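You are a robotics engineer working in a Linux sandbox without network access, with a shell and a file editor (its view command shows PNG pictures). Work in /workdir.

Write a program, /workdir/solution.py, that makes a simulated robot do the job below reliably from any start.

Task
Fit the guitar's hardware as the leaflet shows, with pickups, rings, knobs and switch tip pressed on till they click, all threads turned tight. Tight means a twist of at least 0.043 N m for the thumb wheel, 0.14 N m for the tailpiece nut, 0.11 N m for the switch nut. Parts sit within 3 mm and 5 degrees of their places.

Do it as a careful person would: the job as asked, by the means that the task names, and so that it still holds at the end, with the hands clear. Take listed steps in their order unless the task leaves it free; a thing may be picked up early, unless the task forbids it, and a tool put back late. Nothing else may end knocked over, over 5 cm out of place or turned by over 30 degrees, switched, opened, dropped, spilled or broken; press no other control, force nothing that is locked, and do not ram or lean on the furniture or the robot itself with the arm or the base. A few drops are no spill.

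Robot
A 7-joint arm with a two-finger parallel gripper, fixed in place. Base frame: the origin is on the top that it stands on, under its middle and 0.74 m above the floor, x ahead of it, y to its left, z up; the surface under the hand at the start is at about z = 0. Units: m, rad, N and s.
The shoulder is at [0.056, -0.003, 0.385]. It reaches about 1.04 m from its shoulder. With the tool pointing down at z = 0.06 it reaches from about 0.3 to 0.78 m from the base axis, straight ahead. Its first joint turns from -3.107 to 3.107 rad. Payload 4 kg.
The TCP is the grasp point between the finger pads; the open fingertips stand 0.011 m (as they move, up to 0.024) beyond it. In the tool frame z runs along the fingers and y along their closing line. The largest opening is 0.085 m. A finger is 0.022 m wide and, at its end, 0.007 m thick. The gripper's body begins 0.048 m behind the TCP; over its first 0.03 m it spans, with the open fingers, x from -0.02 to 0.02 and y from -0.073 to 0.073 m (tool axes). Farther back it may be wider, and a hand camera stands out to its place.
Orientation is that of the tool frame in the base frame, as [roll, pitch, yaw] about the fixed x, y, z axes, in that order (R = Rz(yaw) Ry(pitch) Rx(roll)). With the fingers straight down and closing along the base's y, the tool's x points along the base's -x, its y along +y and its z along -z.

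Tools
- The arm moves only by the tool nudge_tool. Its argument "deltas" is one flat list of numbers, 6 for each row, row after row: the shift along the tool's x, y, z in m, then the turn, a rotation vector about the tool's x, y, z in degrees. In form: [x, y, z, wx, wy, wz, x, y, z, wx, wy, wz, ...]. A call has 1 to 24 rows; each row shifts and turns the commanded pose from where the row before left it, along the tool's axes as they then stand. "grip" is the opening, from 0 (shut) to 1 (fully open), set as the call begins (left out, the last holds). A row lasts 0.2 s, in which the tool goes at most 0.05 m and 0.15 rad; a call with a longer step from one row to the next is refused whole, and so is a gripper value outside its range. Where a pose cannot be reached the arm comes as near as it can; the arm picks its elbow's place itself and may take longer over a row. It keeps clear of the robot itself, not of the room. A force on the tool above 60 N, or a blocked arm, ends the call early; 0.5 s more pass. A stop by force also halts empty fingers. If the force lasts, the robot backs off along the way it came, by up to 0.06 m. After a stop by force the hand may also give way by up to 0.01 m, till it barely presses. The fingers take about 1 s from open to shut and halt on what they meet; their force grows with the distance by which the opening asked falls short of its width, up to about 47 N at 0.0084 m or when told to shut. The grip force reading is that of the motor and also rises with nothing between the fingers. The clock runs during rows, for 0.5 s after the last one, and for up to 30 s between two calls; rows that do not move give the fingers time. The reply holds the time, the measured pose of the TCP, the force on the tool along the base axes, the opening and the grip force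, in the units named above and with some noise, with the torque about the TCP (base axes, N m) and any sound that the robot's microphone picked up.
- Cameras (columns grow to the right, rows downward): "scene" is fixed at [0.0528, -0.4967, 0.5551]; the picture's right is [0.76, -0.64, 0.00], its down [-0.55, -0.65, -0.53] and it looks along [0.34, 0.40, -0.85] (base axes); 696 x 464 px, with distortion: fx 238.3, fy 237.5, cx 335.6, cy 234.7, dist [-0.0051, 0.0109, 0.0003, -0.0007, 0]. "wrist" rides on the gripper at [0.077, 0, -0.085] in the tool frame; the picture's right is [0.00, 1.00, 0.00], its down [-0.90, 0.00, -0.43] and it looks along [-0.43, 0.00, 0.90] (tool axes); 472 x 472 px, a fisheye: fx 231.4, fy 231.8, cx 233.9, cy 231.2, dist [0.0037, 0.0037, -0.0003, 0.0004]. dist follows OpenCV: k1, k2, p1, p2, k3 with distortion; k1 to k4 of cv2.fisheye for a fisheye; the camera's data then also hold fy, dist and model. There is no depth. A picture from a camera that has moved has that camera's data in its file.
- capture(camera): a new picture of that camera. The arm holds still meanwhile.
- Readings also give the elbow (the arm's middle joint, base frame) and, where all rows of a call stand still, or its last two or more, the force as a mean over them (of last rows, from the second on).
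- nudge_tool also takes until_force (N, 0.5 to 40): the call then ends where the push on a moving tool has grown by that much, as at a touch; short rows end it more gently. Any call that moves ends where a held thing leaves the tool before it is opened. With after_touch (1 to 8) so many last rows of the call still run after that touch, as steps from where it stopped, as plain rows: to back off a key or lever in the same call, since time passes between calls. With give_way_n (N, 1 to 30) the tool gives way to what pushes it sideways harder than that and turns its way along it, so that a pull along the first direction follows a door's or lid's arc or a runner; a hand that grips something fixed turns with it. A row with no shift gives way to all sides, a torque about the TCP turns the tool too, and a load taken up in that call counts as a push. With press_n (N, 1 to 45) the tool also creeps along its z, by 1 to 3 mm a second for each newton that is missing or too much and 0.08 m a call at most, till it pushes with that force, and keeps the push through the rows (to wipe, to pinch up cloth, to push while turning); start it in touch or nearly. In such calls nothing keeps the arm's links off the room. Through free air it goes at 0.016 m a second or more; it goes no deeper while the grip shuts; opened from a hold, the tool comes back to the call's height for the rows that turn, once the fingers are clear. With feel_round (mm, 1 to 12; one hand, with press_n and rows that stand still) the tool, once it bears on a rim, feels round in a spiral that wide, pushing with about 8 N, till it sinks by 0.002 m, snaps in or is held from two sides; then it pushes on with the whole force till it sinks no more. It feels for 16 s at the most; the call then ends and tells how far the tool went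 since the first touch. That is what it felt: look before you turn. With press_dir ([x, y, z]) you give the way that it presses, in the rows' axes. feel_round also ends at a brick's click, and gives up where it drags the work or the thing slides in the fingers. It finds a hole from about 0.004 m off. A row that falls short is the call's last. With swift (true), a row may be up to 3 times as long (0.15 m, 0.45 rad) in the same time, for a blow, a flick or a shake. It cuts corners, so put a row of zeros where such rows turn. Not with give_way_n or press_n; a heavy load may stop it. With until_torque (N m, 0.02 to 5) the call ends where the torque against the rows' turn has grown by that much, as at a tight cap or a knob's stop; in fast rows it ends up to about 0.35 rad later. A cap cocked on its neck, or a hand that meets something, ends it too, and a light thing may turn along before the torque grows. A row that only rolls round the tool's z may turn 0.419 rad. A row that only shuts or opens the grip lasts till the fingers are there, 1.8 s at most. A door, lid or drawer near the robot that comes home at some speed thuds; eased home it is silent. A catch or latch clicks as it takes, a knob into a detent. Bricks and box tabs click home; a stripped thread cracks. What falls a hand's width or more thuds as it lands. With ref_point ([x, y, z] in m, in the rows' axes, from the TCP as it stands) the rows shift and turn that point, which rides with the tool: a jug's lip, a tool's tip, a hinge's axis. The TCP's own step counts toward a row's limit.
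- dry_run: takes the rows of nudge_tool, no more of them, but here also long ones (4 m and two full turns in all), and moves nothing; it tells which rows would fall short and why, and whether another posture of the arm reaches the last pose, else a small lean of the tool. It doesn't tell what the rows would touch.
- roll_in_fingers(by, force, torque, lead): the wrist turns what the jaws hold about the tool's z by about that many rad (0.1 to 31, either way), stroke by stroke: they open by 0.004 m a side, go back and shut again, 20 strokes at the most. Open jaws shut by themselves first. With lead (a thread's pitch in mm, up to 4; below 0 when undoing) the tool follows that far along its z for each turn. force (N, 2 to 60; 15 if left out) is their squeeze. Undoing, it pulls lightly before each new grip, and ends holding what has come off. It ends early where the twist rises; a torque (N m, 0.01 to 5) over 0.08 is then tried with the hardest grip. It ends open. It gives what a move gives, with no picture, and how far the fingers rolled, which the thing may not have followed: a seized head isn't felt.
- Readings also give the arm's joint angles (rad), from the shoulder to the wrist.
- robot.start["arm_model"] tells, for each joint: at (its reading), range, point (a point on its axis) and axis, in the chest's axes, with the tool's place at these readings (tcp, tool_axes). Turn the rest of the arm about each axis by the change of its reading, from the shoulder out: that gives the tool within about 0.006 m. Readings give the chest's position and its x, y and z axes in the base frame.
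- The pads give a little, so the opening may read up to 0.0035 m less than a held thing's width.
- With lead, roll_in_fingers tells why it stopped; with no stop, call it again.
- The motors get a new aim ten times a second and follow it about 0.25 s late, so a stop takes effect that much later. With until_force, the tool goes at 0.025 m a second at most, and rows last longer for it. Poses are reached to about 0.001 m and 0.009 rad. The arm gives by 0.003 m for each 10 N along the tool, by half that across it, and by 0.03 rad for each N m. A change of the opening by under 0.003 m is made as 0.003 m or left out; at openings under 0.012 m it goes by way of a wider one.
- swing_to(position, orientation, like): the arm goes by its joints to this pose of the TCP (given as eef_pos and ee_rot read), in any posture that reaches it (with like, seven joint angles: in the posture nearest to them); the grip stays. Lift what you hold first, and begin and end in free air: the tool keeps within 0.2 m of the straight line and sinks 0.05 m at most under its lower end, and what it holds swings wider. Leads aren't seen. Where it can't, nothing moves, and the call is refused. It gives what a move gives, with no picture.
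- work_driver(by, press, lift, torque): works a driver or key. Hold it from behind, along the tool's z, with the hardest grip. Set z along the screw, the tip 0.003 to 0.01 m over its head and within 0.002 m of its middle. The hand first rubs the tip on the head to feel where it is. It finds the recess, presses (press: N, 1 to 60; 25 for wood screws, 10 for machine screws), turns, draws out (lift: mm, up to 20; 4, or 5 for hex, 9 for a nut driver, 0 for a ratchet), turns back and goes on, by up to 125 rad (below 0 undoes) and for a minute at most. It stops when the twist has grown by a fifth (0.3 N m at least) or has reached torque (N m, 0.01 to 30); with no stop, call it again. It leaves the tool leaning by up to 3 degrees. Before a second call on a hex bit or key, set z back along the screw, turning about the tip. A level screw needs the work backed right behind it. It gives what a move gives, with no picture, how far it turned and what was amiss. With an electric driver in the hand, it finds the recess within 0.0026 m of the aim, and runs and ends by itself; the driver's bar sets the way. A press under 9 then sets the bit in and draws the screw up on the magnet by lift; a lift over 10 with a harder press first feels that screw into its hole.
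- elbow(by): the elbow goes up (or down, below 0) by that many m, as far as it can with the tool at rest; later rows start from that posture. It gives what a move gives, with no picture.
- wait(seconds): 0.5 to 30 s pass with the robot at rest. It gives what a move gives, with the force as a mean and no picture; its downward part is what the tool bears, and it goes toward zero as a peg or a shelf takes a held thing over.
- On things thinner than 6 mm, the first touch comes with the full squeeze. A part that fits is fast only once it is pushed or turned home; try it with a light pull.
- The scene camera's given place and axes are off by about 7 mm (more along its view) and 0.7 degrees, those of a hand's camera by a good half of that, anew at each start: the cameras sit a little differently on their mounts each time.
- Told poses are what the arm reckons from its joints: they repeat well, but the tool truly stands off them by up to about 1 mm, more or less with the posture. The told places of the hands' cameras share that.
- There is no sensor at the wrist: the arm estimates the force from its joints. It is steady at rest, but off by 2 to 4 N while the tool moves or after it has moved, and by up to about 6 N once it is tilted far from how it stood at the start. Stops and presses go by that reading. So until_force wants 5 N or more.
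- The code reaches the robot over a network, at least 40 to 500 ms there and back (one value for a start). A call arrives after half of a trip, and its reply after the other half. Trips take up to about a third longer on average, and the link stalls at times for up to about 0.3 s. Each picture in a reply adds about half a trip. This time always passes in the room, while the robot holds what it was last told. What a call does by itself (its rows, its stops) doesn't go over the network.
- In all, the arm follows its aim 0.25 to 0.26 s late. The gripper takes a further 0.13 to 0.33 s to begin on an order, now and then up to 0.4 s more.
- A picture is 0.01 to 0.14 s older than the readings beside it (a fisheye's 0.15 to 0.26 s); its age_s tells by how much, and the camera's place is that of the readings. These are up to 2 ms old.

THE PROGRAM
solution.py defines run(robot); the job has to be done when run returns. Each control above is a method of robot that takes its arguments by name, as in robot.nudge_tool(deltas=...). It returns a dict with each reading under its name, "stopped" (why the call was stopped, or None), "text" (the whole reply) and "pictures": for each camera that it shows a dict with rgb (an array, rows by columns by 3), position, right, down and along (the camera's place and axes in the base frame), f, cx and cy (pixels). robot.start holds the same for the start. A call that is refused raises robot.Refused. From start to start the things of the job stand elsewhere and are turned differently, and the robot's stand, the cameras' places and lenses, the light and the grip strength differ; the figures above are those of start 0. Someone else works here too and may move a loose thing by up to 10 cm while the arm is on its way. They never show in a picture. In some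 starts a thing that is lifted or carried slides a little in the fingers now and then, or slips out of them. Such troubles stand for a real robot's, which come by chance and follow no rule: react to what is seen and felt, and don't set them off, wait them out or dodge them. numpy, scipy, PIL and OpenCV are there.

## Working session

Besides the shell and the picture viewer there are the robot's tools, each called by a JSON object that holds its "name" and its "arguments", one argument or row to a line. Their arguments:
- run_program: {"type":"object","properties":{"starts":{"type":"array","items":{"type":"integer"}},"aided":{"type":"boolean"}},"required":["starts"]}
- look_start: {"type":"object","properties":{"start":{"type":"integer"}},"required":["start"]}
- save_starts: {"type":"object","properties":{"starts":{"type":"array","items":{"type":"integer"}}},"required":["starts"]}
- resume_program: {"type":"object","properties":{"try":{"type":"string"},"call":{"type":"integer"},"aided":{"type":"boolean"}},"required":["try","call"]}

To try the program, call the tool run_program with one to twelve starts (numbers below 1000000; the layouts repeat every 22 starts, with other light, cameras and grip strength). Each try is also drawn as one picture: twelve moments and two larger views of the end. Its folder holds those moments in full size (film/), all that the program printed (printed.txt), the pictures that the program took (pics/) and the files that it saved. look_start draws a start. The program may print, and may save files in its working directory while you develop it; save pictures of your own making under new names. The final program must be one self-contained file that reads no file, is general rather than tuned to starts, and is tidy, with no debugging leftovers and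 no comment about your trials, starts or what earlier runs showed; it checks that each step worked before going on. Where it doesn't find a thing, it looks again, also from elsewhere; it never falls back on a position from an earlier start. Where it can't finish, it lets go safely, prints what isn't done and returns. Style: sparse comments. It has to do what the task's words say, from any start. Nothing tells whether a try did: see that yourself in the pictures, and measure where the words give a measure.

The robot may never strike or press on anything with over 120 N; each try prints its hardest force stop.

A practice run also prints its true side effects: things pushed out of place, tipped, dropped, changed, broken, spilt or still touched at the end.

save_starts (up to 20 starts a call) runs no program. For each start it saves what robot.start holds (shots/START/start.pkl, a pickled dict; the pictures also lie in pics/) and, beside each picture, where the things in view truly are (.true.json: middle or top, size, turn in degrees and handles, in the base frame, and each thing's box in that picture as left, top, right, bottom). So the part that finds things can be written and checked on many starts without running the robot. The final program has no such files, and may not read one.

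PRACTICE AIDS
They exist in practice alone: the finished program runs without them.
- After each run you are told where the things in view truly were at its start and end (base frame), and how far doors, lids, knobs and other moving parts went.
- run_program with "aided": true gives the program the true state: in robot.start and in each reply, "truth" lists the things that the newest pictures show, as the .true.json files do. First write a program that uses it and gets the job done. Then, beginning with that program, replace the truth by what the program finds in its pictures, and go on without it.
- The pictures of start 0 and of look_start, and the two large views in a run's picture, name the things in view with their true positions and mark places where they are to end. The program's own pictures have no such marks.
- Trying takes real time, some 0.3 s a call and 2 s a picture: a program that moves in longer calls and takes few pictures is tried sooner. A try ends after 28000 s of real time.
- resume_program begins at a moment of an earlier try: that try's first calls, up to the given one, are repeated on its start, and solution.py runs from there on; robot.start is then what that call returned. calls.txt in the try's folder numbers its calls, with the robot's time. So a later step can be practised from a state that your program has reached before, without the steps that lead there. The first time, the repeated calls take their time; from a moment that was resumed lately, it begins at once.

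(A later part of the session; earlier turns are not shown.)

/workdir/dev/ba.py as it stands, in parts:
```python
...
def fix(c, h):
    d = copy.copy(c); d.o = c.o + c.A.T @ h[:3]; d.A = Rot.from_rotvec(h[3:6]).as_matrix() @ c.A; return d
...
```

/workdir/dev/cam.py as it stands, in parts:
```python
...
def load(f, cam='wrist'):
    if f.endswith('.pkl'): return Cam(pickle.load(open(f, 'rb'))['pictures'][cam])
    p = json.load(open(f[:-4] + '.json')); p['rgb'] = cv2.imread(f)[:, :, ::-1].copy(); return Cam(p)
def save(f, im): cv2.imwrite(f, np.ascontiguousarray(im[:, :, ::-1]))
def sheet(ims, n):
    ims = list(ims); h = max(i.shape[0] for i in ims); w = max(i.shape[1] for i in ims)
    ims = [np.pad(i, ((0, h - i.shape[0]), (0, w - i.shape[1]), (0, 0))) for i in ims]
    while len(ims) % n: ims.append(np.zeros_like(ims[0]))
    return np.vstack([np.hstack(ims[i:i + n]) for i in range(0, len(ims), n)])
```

```bash
cd /workdir; ls; ls dev runs shots | head -120
```

```text
dev
pics
runs
shots
solution.py
start0
tmp
dev:
ba.py
base.py
cam.py
exp.py
h1.npy
posts.py
pr.sh

runs:
002_start1
004_start0
005_start1
006_start1
007_start1
008_start8
009_start1
010_start1
011_start1
012_start1
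013_start1

shots:
0
1
10
11
12
13
14
15
16
17
18
19
2
20
21
22
23
3
4
44
45
5
6
7
8
9
```

```bash
cd /workdir; cat dev/cam.py dev/base.py dev/exp.py dev/ba.py
```

```text
import numpy as np, cv2, pickle, json
class Cam:
    def __init__(s, p):
        s.rgb = p.get('rgb'); s.o = np.array(p['position'], float)
        s.A = np.array([p['right'], p['down'], p['along']], float)
        s.f, s.fy, s.cx, s.cy = p['f'], p.get('fy', p['f']), p['cx'], p['cy']
        s.k = np.array(p.get('dist', [0]*5), float); s.fish = p.get('model') == 'fisheye'
    def px(s, P):
        q = (np.asarray(P, float) - s.o) @ s.A.T
        if s.fish:
            r = np.hypot(q[..., 0], q[..., 1]) + 1e-12; t = np.arctan2(r, q[..., 2]); t2 = t * t
            d = t * (1 + t2 * (s.k[0] + t2 * (s.k[1] + t2 * (s.k[2] + t2 * s.k[3])))) / r
            x, y = q[..., 0] * d, q[..., 1] * d
        else:
            x, y = q[..., 0] / q[..., 2], q[..., 1] / q[..., 2]; r2 = x * x + y * y; k = s.k
            g = 1 + r2 * (k[0] + r2 * (k[1] + r2 * k[4]))
            x, y = x * g + 2 * k[2] * x * y + k[3] * (r2 + 2 * x * x), y * g + k[2] * (r2 + 2 * y * y) + 2 * k[3] * x * y
        return np.stack([s.f * x + s.cx, s.fy * y + s.cy], -1)
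    def ray(s, uv):
        uv = np.asarray(uv, float); x = (uv[..., 0] - s.cx) / s.f; y = (uv[..., 1] - s.cy) / s.fy
        if s.fish:
            d = np.hypot(x, y) + 1e-12; t = d.copy()
            for _ in range(6):
                t2 = t * t; t = d / (1 + t2 * (s.k[0] + t2 * (s.k[1] + t2 * (s.k[2] + t2 * s.k[3]))))
            q = np.stack([x / d * np.sin(t), y / d * np.sin(t), np.cos(t)], -1)
        else:
            q = np.stack([x, y, np.ones_like(x)], -1); q /= np.linalg.norm(q, axis=-1, keepdims=True)
        return q @ s.A
    def hit(s, uv, z):
        d = s.ray(uv); return s.o + d * ((z - s.o[2]) / d[..., 2])[..., None]
    def plane(s, c, u, v, w, h, res):
        g = np.array(c) + (np.arange(w) - (w - 1) / 2)[None, :, None] * res * np.array(u) + (np.arange(h) - (h - 1) / 2)[:, None, None] * res * np.array(v)
        m = s.px(g).astype(np.float32)
        return cv2.remap(s.rgb, m[..., 0], m[..., 1], cv2.INTER_CUBIC)
def load(f, cam='wrist'):
    if f.endswith('.pkl'): return Cam(pickle.load(open(f, 'rb'))['pictures'][cam])
    p = json.load(open(f[:-4] + '.json')); p['rgb'] = cv2.imread(f)[:, :, ::-1].copy(); return Cam(p)
def save(f, im): cv2.imwrite(f, np.ascontiguousarray(im[:, :, ::-1]))
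def sheet(ims, n):
    ims = list(ims); h = max(i.shape[0] for i in ims); w = max(i.shape[1] for i in ims)
    ims = [np.pad(i, ((0, h - i.shape[0]), (0, w - i.shape[1]), (0, 0))) for i in ims]
    while len(ims) % n: ims.append(np.zeros_like(ims[0]))
    return np.vstack([np.hstack(ims[i:i + n]) for i in range(0, len(ims), n)])
import math, time, pickle, json
import numpy as np, cv2
from scipy.spatial.transform import Rotation as Rot
pi = math.pi
np.set_printoptions(suppress=True, linewidth=170)
def rpy(r): return Rot.from_euler('xyz', r).as_matrix()
def down(yaw, pitch=0.0):
    return Rot.from_euler('z', yaw).as_matrix() @ np.diag([-1., 1., -1.]) @ Rot.from_euler('y', -pitch).as_matrix()
def V(*a): return np.array(a, float)
class Kin:
    def __init__(s, start):
        m = start['arm_model']; C = np.array(start['chest axes']).T; c = np.array(start['chest position'])
        s.at = np.array(m['at']); s.lim = np.array(m['range'])
        s.pt = np.array(m['point']) @ C.T + c; s.ax = np.array(m['axis']) @ C.T
        s.ax /= np.linalg.norm(s.ax, axis=1, keepdims=True)
        s.tcp = C @ np.array(m['tcp']) + c; s.R0 = Rot.from_matrix(C @ np.array(m['tool_axes']).T).as_matrix()
    def fk(s, q):
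        R = np.eye(3); t = np.zeros(3); P = []; A = []
        for i in range(7):
            p = R @ s.pt[i] + t; a = R @ s.ax[i]; P.append(p); A.append(a)
            M = cv2.Rodrigues(a * (q[i] - s.at[i]))[0]
            R = M @ R; t = M @ (t - p) + p
        return R @ s.tcp + t, R @ s.R0, np.array(P), np.array(A)
    def ik(s, p, R, q0=None):
        if q0 is None:
            w = p - .31 * R[:, 2]
            az = math.atan2(w[1], w[0] - s.pt[0][0]); yaw = math.atan2(R[1, 1], R[0, 1]) - pi / 2
            q0 = [az, 0.4, 0, 1.8, 0, 0.9, (yaw - az) % (2 * pi) - pi]
        q = np.clip(np.array(q0, float), s.lim[:, 0], s.lim[:, 1])
        for _ in range(80):
            x, M, P, A = s.fk(q)
            e = np.r_[p - x, 0.3 * cv2.Rodrigues(R @ M.T)[0].ravel()]
            if np.linalg.norm(e) < 1e-4: break
            J = np.r_[np.cross(A, x - P).T, 0.3 * A.T]
            for _ in range(3):
                dq = J.T @ np.linalg.solve(J @ J.T + 1e-4 * np.eye(6), e)
                bad = ((q <= s.lim[:, 0]) & (dq < 0)) | ((q >= s.lim[:, 1]) & (dq > 0))
                if not bad.any(): break
                J[:, bad] = 0
            q = np.clip(q + dq * min(1, 0.3 / (np.abs(dq).max() + 1e-9)), s.lim[:, 0], s.lim[:, 1])
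        return q, np.linalg.norm(e)
STD = ('time', 'eef_pos', 'ee_rot', 'contact_force', 'torque', 'opening', 'finger_force', 'joint angles', 'elbow', 'joints allow', 'chest')
class Arm:
    def __init__(s, robot):
        s.r = robot; s.n = 0; s.truth = []
        s.k = Kin(robot.start if 'arm_model' in robot.start else pickle.loads(bytes.fromhex(MODEL)))
        s.take(robot.start if 'eef_pos' in robot.start else robot.wait(seconds=.5))
    def take(s, rep):
        s.rep = rep; s.p = np.array(rep['eef_pos']); s.R = rpy(rep['ee_rot']); s.cp, s.cR = s.p, s.R
        s.q = np.array(rep['joint angles']); return rep
    def say(s, tag, ref=None):
        r = s.rep; extra = [l for l in r['text'].split('\n') if not l.startswith(STD)]
        print(tag, 't', r['time'], 'p', ((s.p - (0 if ref is None else ref)) * 1000).round(1), 'F', r['contact_force'], 'Tz', r['torque'][2], 'w', r['opening'], r['finger_force'], extra)
    def rows(s, p0, R0, p1, R1, step=0.04, turn=0.14):
        rv = Rot.from_matrix(R0.T @ R1).as_rotvec()
        n = max(1, math.ceil(np.linalg.norm(p1 - p0) / step), math.ceil(np.linalg.norm(rv) / turn))
        out = []; R = R0
        for i in range(n):
            out.append(list(R.T @ (p1 - p0) / n) + list(np.degrees(rv / n)))
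            R = R @ Rot.from_rotvec(rv / n).as_matrix()
        return out
    def send(s, rows, **kw):
        for i in range(0, len(rows), 24):
            rep = s.take(s.r.nudge_tool(deltas=[float(v) for r in rows[i:i + 24] for v in r], **kw))
            if rep['stopped']:
                if not ('until_force' in kw or 'press_n' in kw): raise RuntimeError(rep['stopped'])
                break
        return rep
    def go(s, p, R=None, step=0.04, turn=0.14, rest=0, **kw):
        R = s.cR if R is None else R; p = np.array(p, float)
        rep = s.send(s.rows(s.cp, s.cR, p, R, step, turn) + [[0] * 6] * rest, **kw)
        if not rep['stopped'] and 'press_n' not in kw and 'give_way_n' not in kw: s.cp, s.cR = p, R
        return rep
    def exact(s, p, R, tol=.00035):
        s.go(p, R, rest=2)
        for i in range(6):
            if np.linalg.norm((s.p - p)[:2]) < tol and abs(s.p[2] - p[2]) < .0007 and Rot.from_matrix(s.R.T @ R).magnitude() < .008: break
            s.cp, s.cR = s.p, s.R; s.go(p, R, rest=2)
        s.cp, s.cR = s.p, s.R
    def swing(s, p, R, grip=None):
        p = np.array(p, float); q, e = s.k.ik(p, R)
        if e > 1e-3: print('IK', p, e)
        q0 = s.q; n = max(1, int(np.abs(q - q0).max() / .1) + 1); rows = []; cp, cR = s.cp, s.cR
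        for i in range(1, n + 1):
            x, M = s.k.fk(q0 + (q - q0) * i / n)[:2] if i < n else (p, R)
            rows += s.rows(cp, cR, x, M, .049, .149); cp, cR = x, M
        rep = s.send(rows, **({} if grip is None else {'grip': grip / .085}))
        if not rep['stopped']: s.cp, s.cR = p, R
    def grip(s, w):
        cp, cR = s.cp, s.cR; s.send([[0] * 6], grip=w / .085); s.cp, s.cR = cp, cR; return s.rep['opening']
    def shot(s, name=None, cam='wrist'):
        cp, cR = s.cp, s.cR; s.take(s.r.wait(seconds=.5)); s.cp, s.cR = cp, cR
        rep = s.r.capture(camera=cam); rep['arm'] = s.rep; s.truth = rep.get('truth', [])
        pickle.dump(rep, open((name or 'g%02d' % s.n) + '.pkl', 'wb')); s.n += 1
        return rep
    def tell(s, name, ref=0):
        t = [t for t in s.truth if t['name'] == name]
        print('  truth', name, [(((np.array(x['centre']) - ref) * 1000).round(1).tolist(), x['yaw'], x['tilt']) for x in t]); return t
    def feel(s, n, mm=3, rows=3, **kw):
        return s.send([[0] * 6] * rows, press_n=n, feel_round=mm, **kw)
def inward(p): return math.atan2(-p[1], .06 - p[0])
MODEL='80049510040000000000007d94288c0961726d5f6d6f64656c947d94288c026174945d942847bfca17c1bda5119d473fde1d53cddd6e0547bfeafe1da7b0b392473ffa8a47ecfe9b7c473fd7fb69984a0e41473ff2e9ec2ce464994740034d4aa10e0221658c0572616e6765945d94285d942847c0086f44912988904740086f4491298890655d942847c00197c6fbd273d647400197c6fbd273d6655d942847c0086f44912988904740086f4491298890655d9428473fa1dfb9389b52004740043eef5ec80c74655d942847c0086f44912988904740086f4491298890655d942847c00056191148fda047400056191148fda0655d942847c0086f44912988904740086f449129889065658c05706f696e74945d94285d9428473faeb851eb851eb847000000000000000047bfc06c226809d495655d9428473fae28240b78034747bf75b573eab367a1470000000000000000655d9428473fc353f7ced9168747bf9f8a0902de00d2473fc80346dc5d6388655d9428473fcedc5d6388659547bfa71758e219652c473fd8240b780346dc655d9428473fd86c226809d495473fb6ae7d566cf41f473fd33b645a1cac08655d9428473fdd16872b020c4a473fc3b98c7e28240b473fd0aa64c2f837b5655d9428473fdd16872b020c4a473fc3bcd35a858794473fb7ced916872b0265658c0461786973945d94285d9428470000000000000000470000000000000000473ff0000000000000655d9428473fc9e83e425aee63473fef566cf41f212d470000000000000000655d942847bfdc68db8bac710d473fb780346dc5d63947bfec86594af4f0d8655d942847bfe08e8a71de69ad473fe92617c1bda512473fd5ab9f559b3d08655d942847b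fe612d77318fc5047bfe3c01a36e2eb1c473fd837b4a2339c0f655d942847bfe5573eab367a10473fe7d8adab9f559b47bf1a36e2eb1c432d655d942847bf43a92a3055326147bf33a92a30553261473ff000000000000065658c06736c69646573945d942889898989898989658c03746370945d9428473fdd182a9930be0e473fc3c01a36e2eb1c47bfa923a29c779a6b658c09746f6f6c5f61786573945d94285d942847bff000000000000047bf5205bc01a36e2f47bf43a92a30553261655d942847bf5205bc01a36e2f473ff0000000000000473f33a92a30553261655d9428473f43a92a30553261473f33a92a3055326147bff00000000000006565758c0a63686573742061786573945d94285d9428473ff0000000000000473f3a36e2eb1c432d470000000000000000655d942847bf3a36e2eb1c432d473ff0000000000000470000000000000000655d9428470000000000000000470000000000000000473ff000000000000065658c0e636865737420706f736974696f6e945d9428470000000000000000478000000000000000473fd8a0902de00d1b65752e'
def ext(w): return np.interp(w, [0, .012, .025, .04, .06, .085], [.0238, .0244, .0239, .0224, .0187, .0109])
def need(p, r=.25): return max(0, math.asin((r - math.hypot(p[0] - .06, p[1])) / .335))
def rise(a):
    if a.p[2] < .14: a.go([*a.cp[:2], .14])
def pick(a, c, yaw, lean, w, zf, gap=.014, hard=.008):
    R = down(yaw, lean); tip = V(c[0], c[1], zf + .011 * abs(math.sin(lean))); tcp = tip - (ext(w)) * R[:, 2]
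    tcp[:2] += R[:2, 2] * .003
    rise(a); a.swing([*tcp[:2], .14], R, w + gap); a.go(tcp + V(0, 0, .03), R); a.exact(tcp, R)
    a.grip(max(0, w - hard)); a.say('grip'); off = a.R.T @ (V(c[0], c[1], 0) - a.p)
    assert abs(a.rep['opening'] - w) < .003
    a.go([*tcp[:2], .14], R)
    return off
def over(a, t, off, yaw, lean, zb0, h, z0=.0432):
    R = down(yaw, lean); tcp = V(t[0], t[1], z0 + h - zb0) - R @ off
    a.swing([*tcp[:2], .14], R)
    a.exact(tcp, R); a.say('over', tcp); return tcp
def near(a, name, p):
    t = min([t for t in a.truth if t['name'] == name], key=lambda t: np.linalg.norm(np.array(t['centre'][:2]) - p[:2]))
    print('   truth', name, ((np.array(t['centre']) - V(p[0], p[1], .0432)) * 1000).round(1), t['yaw'], t['tilt']); return t
def dn(a): return [float(v) for v in a.cR.T @ V(0, 0, -1)]
def screw(a, name, t, lead, torque, by=20):
    for i in range(4):
        a.take(a.r.roll_in_fingers(by=by, lead=lead, torque=torque)); a.say('roll', t); a.shot(); near(a, name, t)
        if 'rose' in a.rep['text']: break
        assert 'stopped' not in a.rep['text']
from cam import *
import glob, copy
from scipy.optimize import least_squares
from scipy.ndimage import map_coordinates
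from scipy.spatial.transform import Rotation as Rot
def fix(c, h):
    d = copy.copy(c); d.o = c.o + c.A.T @ h[:3]; d.A = Rot.from_rotvec(h[3:6]).as_matrix() @ c.A; return d
def rim(g):
    x, y, yaw, z, w, l, sp = g
    P = []; N = []
    for cy in (0, sp):
        for s in (-1, 1):
            for t in np.linspace(-.8, .8, 11): P.append([t * l / 2, cy + s * w / 2, 0]); N.append([0, s, 0])
            for t in np.linspace(-.7, .7, 6): P.append([s * l / 2, cy + t * w / 2, 0]); N.append([s, 0, 0])
    R = Rot.from_euler('z', yaw).as_matrix()
    return np.array(P) @ R.T + [x, y, z], np.array(N) @ R.T
def measure(c, P, N, span):
    f = c.rgb.astype(np.float32); b = f[..., 2] - f[..., 0]
    u = c.px(P); T = np.cross(N, [0, 0, 1.]); t = c.px(P + 1e-3 * T) - u; t /= np.linalg.norm(t, axis=1, keepdims=True)
    n = np.c_[t[:, 1], -t[:, 0]]; n *= np.sign(((c.px(P + 1e-3 * N) - u) * n).sum(1))[:, None]
    s = np.arange(-span - 3, span + 3.01, .25)
    q = u[:, None] + s[None, :, None] * n[:, None]
    v = map_coordinates(b, [q[..., 1], q[..., 0]], order=1)
    out = []
    for i in range(len(P)):
        if not (10 < u[i, 0] < 460 and 10 < u[i, 1] < 250): continue
        hi = np.median(v[i, -8:])
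        if hi < 25: continue
        k = len(s) - 1
        while k > 0 and v[i, k] > hi * .3: k -= 1
        if k < 10 or k > len(s) - 10: continue
        lo = v[i, k - 10]; hi = v[i, min(k + 12, len(s) - 1)]; m = (lo + hi) / 2
        k = min(k + 12, len(s) - 2)
        while k > 0 and v[i, k] > m: k -= 1
        e = s[k] + .25 * (m - v[i, k]) / (v[i, k + 1] - v[i, k] + 1e-9)
        out.append((i, u[i] + e * n[i], n[i]))
    return out
def solve(cs, g, h=np.zeros(6)):
    x = np.r_[h, g]
    for span in (14, 8, 4, 3, 3):
        P, N = rim(x[6:]); obs = [measure(fix(c, x), P, N, span) for c in cs]
        obs = [(np.array([o[0] for o in ob], int), np.array([o[1] for o in ob]).reshape(-1, 2), np.array([o[2] for o in ob]).reshape(-1, 2)) for ob in obs]
        def res(x, split=False):
            P, _ = rim(x[6:])
            r = [((fix(c, x).px(P[i]) - u) * n).sum(1) for c, (i, u, n) in zip(cs, obs)]
            return r if split else np.concatenate(r)
        x = least_squares(res, x, loss='soft_l1', f_scale=.3, x_scale=1e-3).x
        r = res(x); print(span, len(r), np.median(abs(r)).round(3), (x * 1000).round(2))
    print([np.round(np.median(abs(q)), 2) if len(q) else None for q in res(x, True)])
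    return x
if __name__ == '__main__':
    cs = [load(f) for f in sorted(glob.glob('../runs/005_start1/g*.pkl'))][:23]
    x = solve(cs, [.302, .018, 0, .036, .041, .074, .1]); np.save('h1.npy', x)
    out = []
    for z in [x[9], x[9] + .018]:
        st = np.array([fix(c, x).plane([x[6], x[7] + .11, z], [0, 1, 0], [1, 0, 0], 901, 751, 0.0005) for c in [cs[i] for i in (0, 5, 10, 15, 7, 12, 17, 18, 3)]])
        out.append(np.median(st, 0).astype(np.uint8))
    save('../tmp/a.png', sheet(out, 2))
```

```bash
cd /workdir/dev; cat > /tmp/v.py <<'E'
import sys; sys.path.insert(0,'/workdir/dev')
from cam import *
ims=[]
for i in range(4):
    c=load('/workdir/runs/013_start1/s%d.pkl'%i,'scene'); ims.append(c.rgb)
save('/workdir/tmp/a.png',sheet(ims,2))
c=load('/workdir/runs/013_start1/tip.pkl'); save('/workdir/tmp/b.png',cv2.resize(c.rgb,None,fx=2,fy=2,interpolation=cv2.INTER_CUBIC))
E
python /tmp/v.py; ls /workdir/runs/013_start1 | head -50
```

```text
calls.txt
film
film.png
g00.pkl
g01.pkl
g02.pkl
g03.pkl
g04.pkl
pics
printed.txt
s0.pkl
s1.pkl
s2.pkl
s3.pkl
solution.py
tip.pkl
```

View /workdir/tmp/a.png

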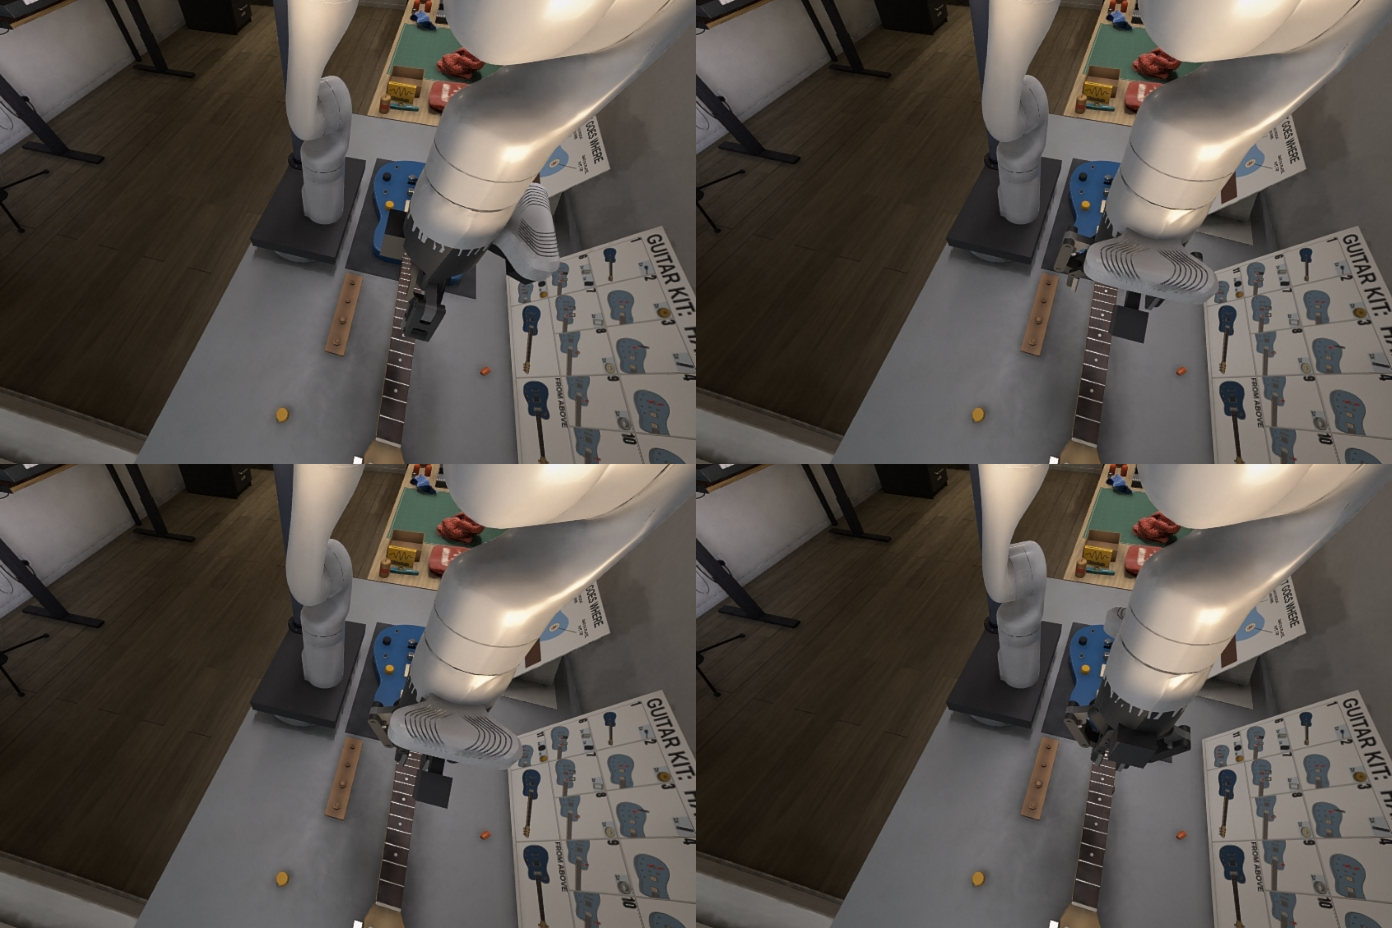

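View /workdir/tmp/b.png

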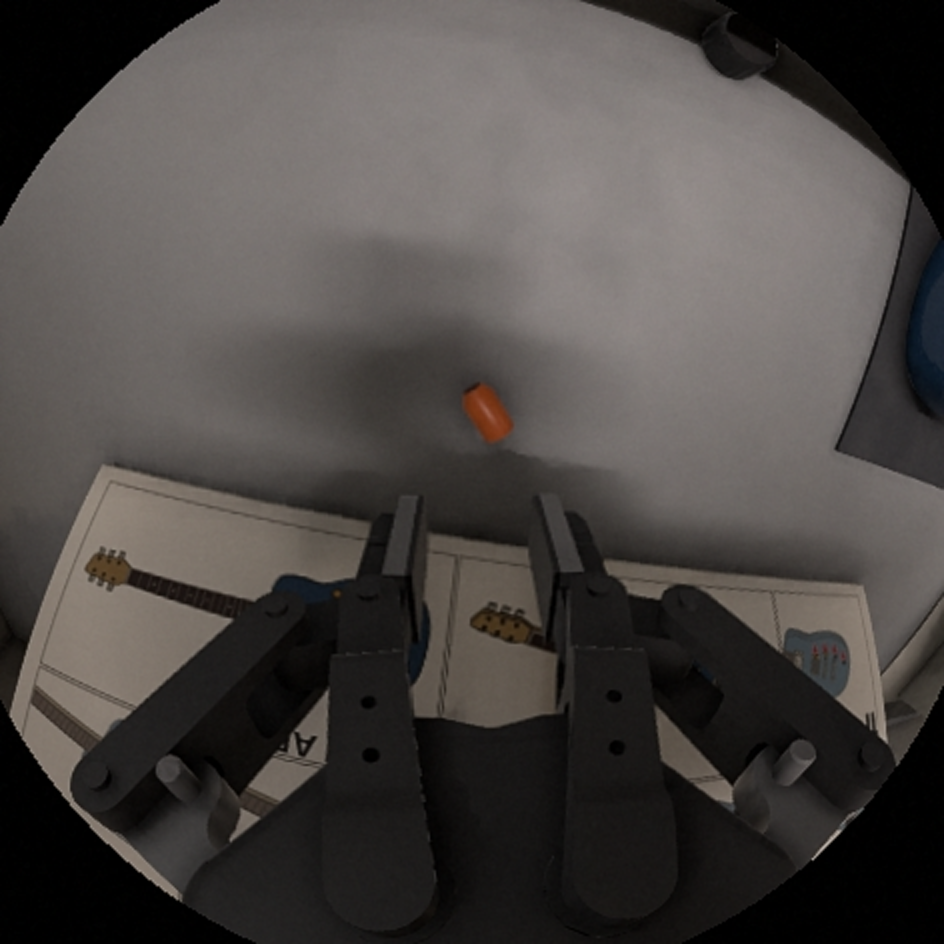

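```bash
cd /workdir; df -h . | tail -1; ls shots/1 shots/1/pics runs/013_start1/pics | head -30; python - <<'E'
import json,pickle,glob
t=json.load(open(glob.glob('shots/1/pics/*scene.true.json')[0]))
print(t if isinstance(t,list) and 0 else json.dumps(t)[:900])
for s in range(22):
    d=pickle.load(open(f'shots/{s}/start.pkl','rb'))
    n=set()
    for f in glob.glob(f'shots/{s}/pics/*.true.json'):
        t=json.load(open(f)); t=t if isinstance(t,list) else t.get('things',t)
        n|={(x['name'],tuple(x['centre'])) for x in t}
    print(s,d['eef_pos'],d['ee_rot'],d['chest position'],len(n))
E
python -c "import matplotlib; print(matplotlib.__version__)"
```

```text
/dev/vda        252G  1.6G   80G   2% /
runs/013_start1/pics:
414_wrist.json
414_wrist.png
418_wrist.json
418_wrist.png
442_wrist.json
442_wrist.png
447_wrist.json
447_wrist.png
450_wrist.json
450_wrist.png
455_wrist.json
455_wrist.png
460_scene.json
460_scene.png
463_scene.json
463_scene.png
466_scene.json
466_scene.png
470_scene.json
470_scene.png

shots/1:
pics
start.pkl

shots/1/pics:
000_scene.json
000_scene.png
000_scene.true.json
{"time_s": 0.0, "things": [{"name": "guitar bridge", "centre": [0.505, -0.174, 0.006], "size": [0.014, 0.088, 0.012], "yaw": -14.0, "tilt": 0, "foot_top_z": [0.0, 0.012], "box": [484, 316, 501, 354]}, {"name": "guitar tailpiece", "centre": [0.472, -0.357, 0.006], "size": [0.018, 0.102, 0.012], "yaw": -1.0, "tilt": 0, "foot_top_z": [0.0, 0.012], "box": [472, 391, 485, 453]}, {"name": "switch plate", "centre": [0.168, -0.235, 0.018], "size": [0.036, 0.036, 0.004], "yaw": 90.0, "tilt": 0, "foot_top_z": [0.016, 0.02], "box": [335, 311, 350, 327]}, {"name": "guitar pickup", "centre": [0.164, 0.43, 0.013], "size": [0.038, 0.07, 0.026], "yaw": -82.0, "tilt": 0, "foot_top_z": [0.0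, 0.026], "box": [378, 136, 399, 150]}, {"name": "pickup ring", "centre": [0.403, -0.17, 0.004], "size": [0.047, 0.09, 0.008], "yaw": -2.0, "tilt": 0, "foot_top_z": [0.0, 0.008], "box": [434, 300, 459, 343]}, {"name": "
0 [0.2811, -0.3637, 0.3642] [-3.14, 0.0, -3.142] [0.0001, -0.0001, 0.3847] 16
1 [0.4547, 0.1546, 0.3358] [-3.141, 0.0, -3.14] [0.0, -0.0, 0.3848] 16
2 [0.2678, -0.3285, 0.285] [3.142, 0.0, -3.141] [-0.0, 0.0, 0.3849] 16
3 [0.5293, -0.1233, 0.2938] [3.142, 0.001, -3.14] [0.0, 0.0001, 0.3848] 16
4 [0.4421, -0.2184, 0.3003] [3.142, 0.002, -3.14] [0.0, -0.0002, 0.3848] 16
5 [0.4377, -0.2358, 0.3654] [3.141, 0.0, 3.141] [-0.0001, -0.0001, 0.3849] 16
6 [0.5085, -0.1914, 0.322] [3.141, 0.0, 3.141] [0.0002, -0.0001, 0.3849] 16
7 [0.2467, -0.3879, 0.3462] [3.141, 0.0, 3.142] [-0.0, 0.0002, 0.3848] 16
8 [0.1738, -0.4981, 0.3093] [-3.142, 0.0, -3.14] [-0.0, 0.0001, 0.3848] 16
9 [0.4601, -0.2886, 0.3541] [3.139, 0.0, -3.14] [-0.0, 0.0001, 0.385] 16
10 [0.5423, -0.0355, 0.3161] [-3.141, 0.002, 3.142] [0.0, -0.0, 0.3848] 16
11 [0.5125, -0.0333, 0.3248] [-3.141, 0.002, -3.142] [-0.0001, -0.0002, 0.3847] 16
12 [0.3685, -0.2805, 0.3233] [3.141, 0.0, 3.138] [0.0002, 0.0, 0.3847] 16
13 [0.294, -0.3525, 0.3474] [3.14, -0.002, -3.14] [0.0002, 0.0002, 0.3846] 16
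14 [0.3194, -0.3547, 0.3644] [3.141, 0.0, 3.142] [-0.0, -0.0, 0.3849] 16
15 [0.3798, -0.3886, 0.2805] [3.141, 0.0, -3.141] [-0.0001, -0.0001, 0.3849] 16
16 [0.3625, -0.3222, 0.2606] [-3.142, 0.0, 3.142] [0.0002, 0.0002, 0.3849] 16
17 [0.2917, -0.4591, 0.3157] [-3.138, 0.0, 3.141] [0.0001, -0.0001, 0.3848] 16
18 [0.5364, 0.0906, 0.362] [3.142, 0.002, -3.14] [0.0, -0.0, 0.3847] 16
19 [-0.005, -0.523, 0.2808] [3.14, 0.0, -3.14] [0.0, -0.0001, 0.3848] 16
20 [0.413, 0.2627, 0.2939] [3.141, 0.0, 3.141] [0.0001, -0.0001, 0.3847] 16
21 [0.4978, -0.2182, 0.3427] [3.142, 0.0, -3.142] [-0.0, -0.0001, 0.3848] 16Traceback (most recent call last):
  File "<string>", line 1, in <module>
    import matplotlib; print(matplotlib.__version__)
    ^^^^^^^^^^^^^^^^^
ModuleNotFoundError: No module named 'matplotlib'
```

```bash
cd /workdir; cat > /tmp/v.py <<'E'
import sys; sys.path.insert(0,'/workdir/dev')
from cam import *
from ba import fix
import glob
x=np.load('/workdir/dev/h1.npy'); print(x)
cs=[fix(load(f),x) for f in sorted(glob.glob('/workdir/runs/005_start1/g*.pkl'))]
for i,c in enumerate(cs): print(i,c.o.round(3),c.A[2].round(2))
save('/workdir/tmp/a.png',sheet([cv2.resize(cs[i].rgb,(354,354),interpolation=cv2.INTER_AREA) for i in [0,5,10,15,20,22,23,24,25,26,27,28,29,30,3,7]],4))
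E
python /tmp/v.py
```

```text
[-3.65463367e-03  4.81992502e-03 -3.31047690e-03  7.85966702e-03
 -5.55747268e-03 -8.23532635e-03  3.02720405e-01  2.18495043e-02
  2.42043907e-04  4.32819815e-02  3.95071986e-02  7.14451762e-02
  9.57645308e-02]
0 [0.405 0.145 0.31 ] [-0.44 -0.01 -0.9 ]
1 [0.454 0.003 0.199] [-0.44 -0.   -0.9 ]
2 [0.383 0.105 0.2  ] [-0.43 -0.01 -0.9 ]
3 [0.385 0.204 0.2  ] [-0.44 -0.   -0.9 ]
4 [0.385 0.283 0.201] [-0.44 -0.   -0.9 ]
5 [0.334 0.066 0.31 ] [-0.    0.44 -0.9 ]
6 [ 0.404 -0.054  0.199] [-0.01  0.44 -0.9 ]
7 [0.333 0.047 0.2  ] [-0.    0.43 -0.9 ]
8 [0.334 0.145 0.199] [-0.    0.44 -0.9 ]
9 [0.335 0.226 0.199] [-0.01  0.44 -0.9 ]
10 [0.326 0.215 0.31 ] [ 0.01 -0.44 -0.9 ]
11 [0.397 0.054 0.199] [ 0.01 -0.43 -0.9 ]
12 [0.326 0.154 0.2  ] [ 0.01 -0.44 -0.9 ]
13 [0.328 0.254 0.2  ] [ 0.   -0.44 -0.9 ]
14 [0.326 0.334 0.2  ] [ 0.01 -0.43 -0.9 ]
15 [0.26  0.115 0.309] [ 0.42  0.14 -0.9 ]
16 [ 0.35  -0.019  0.201] [ 0.41  0.13 -0.9 ]
17 [0.28  0.08  0.199] [ 0.42  0.14 -0.9 ]
18 [0.28  0.181 0.2  ] [ 0.41  0.14 -0.9 ]
19 [0.28  0.261 0.2  ] [ 0.42  0.13 -0.9 ]
20 [0.366 0.153 0.184] [-0.69 -0.   -0.73]
21 [0.317 0.224 0.174] [-0.68 -0.01 -0.73]
22 [0.318 0.304 0.174] [-0.68 -0.01 -0.73]
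23 [ 0.433 -0.247  0.311] [-0.44 -0.   -0.9 ]
24 [ 0.516 -0.246  0.083] [-0.91 -0.01 -0.41]
25 [ 0.515 -0.397  0.081] [-0.91 -0.   -0.41]
26 [ 0.155 -0.404  0.34 ] [-0.    0.44 -0.9 ]
27 [ 0.124 -0.441  0.153] [-0.01  0.87 -0.5 ]
28 [ 0.119 -0.333  0.103] [ 0.87  0.   -0.49]
29 [ 0.126 -0.204  0.16 ] [ 0.44  0.01 -0.9 ]
30 [ 0.127 -0.253  0.289] [ 0.44  0.01 -0.9 ]
```

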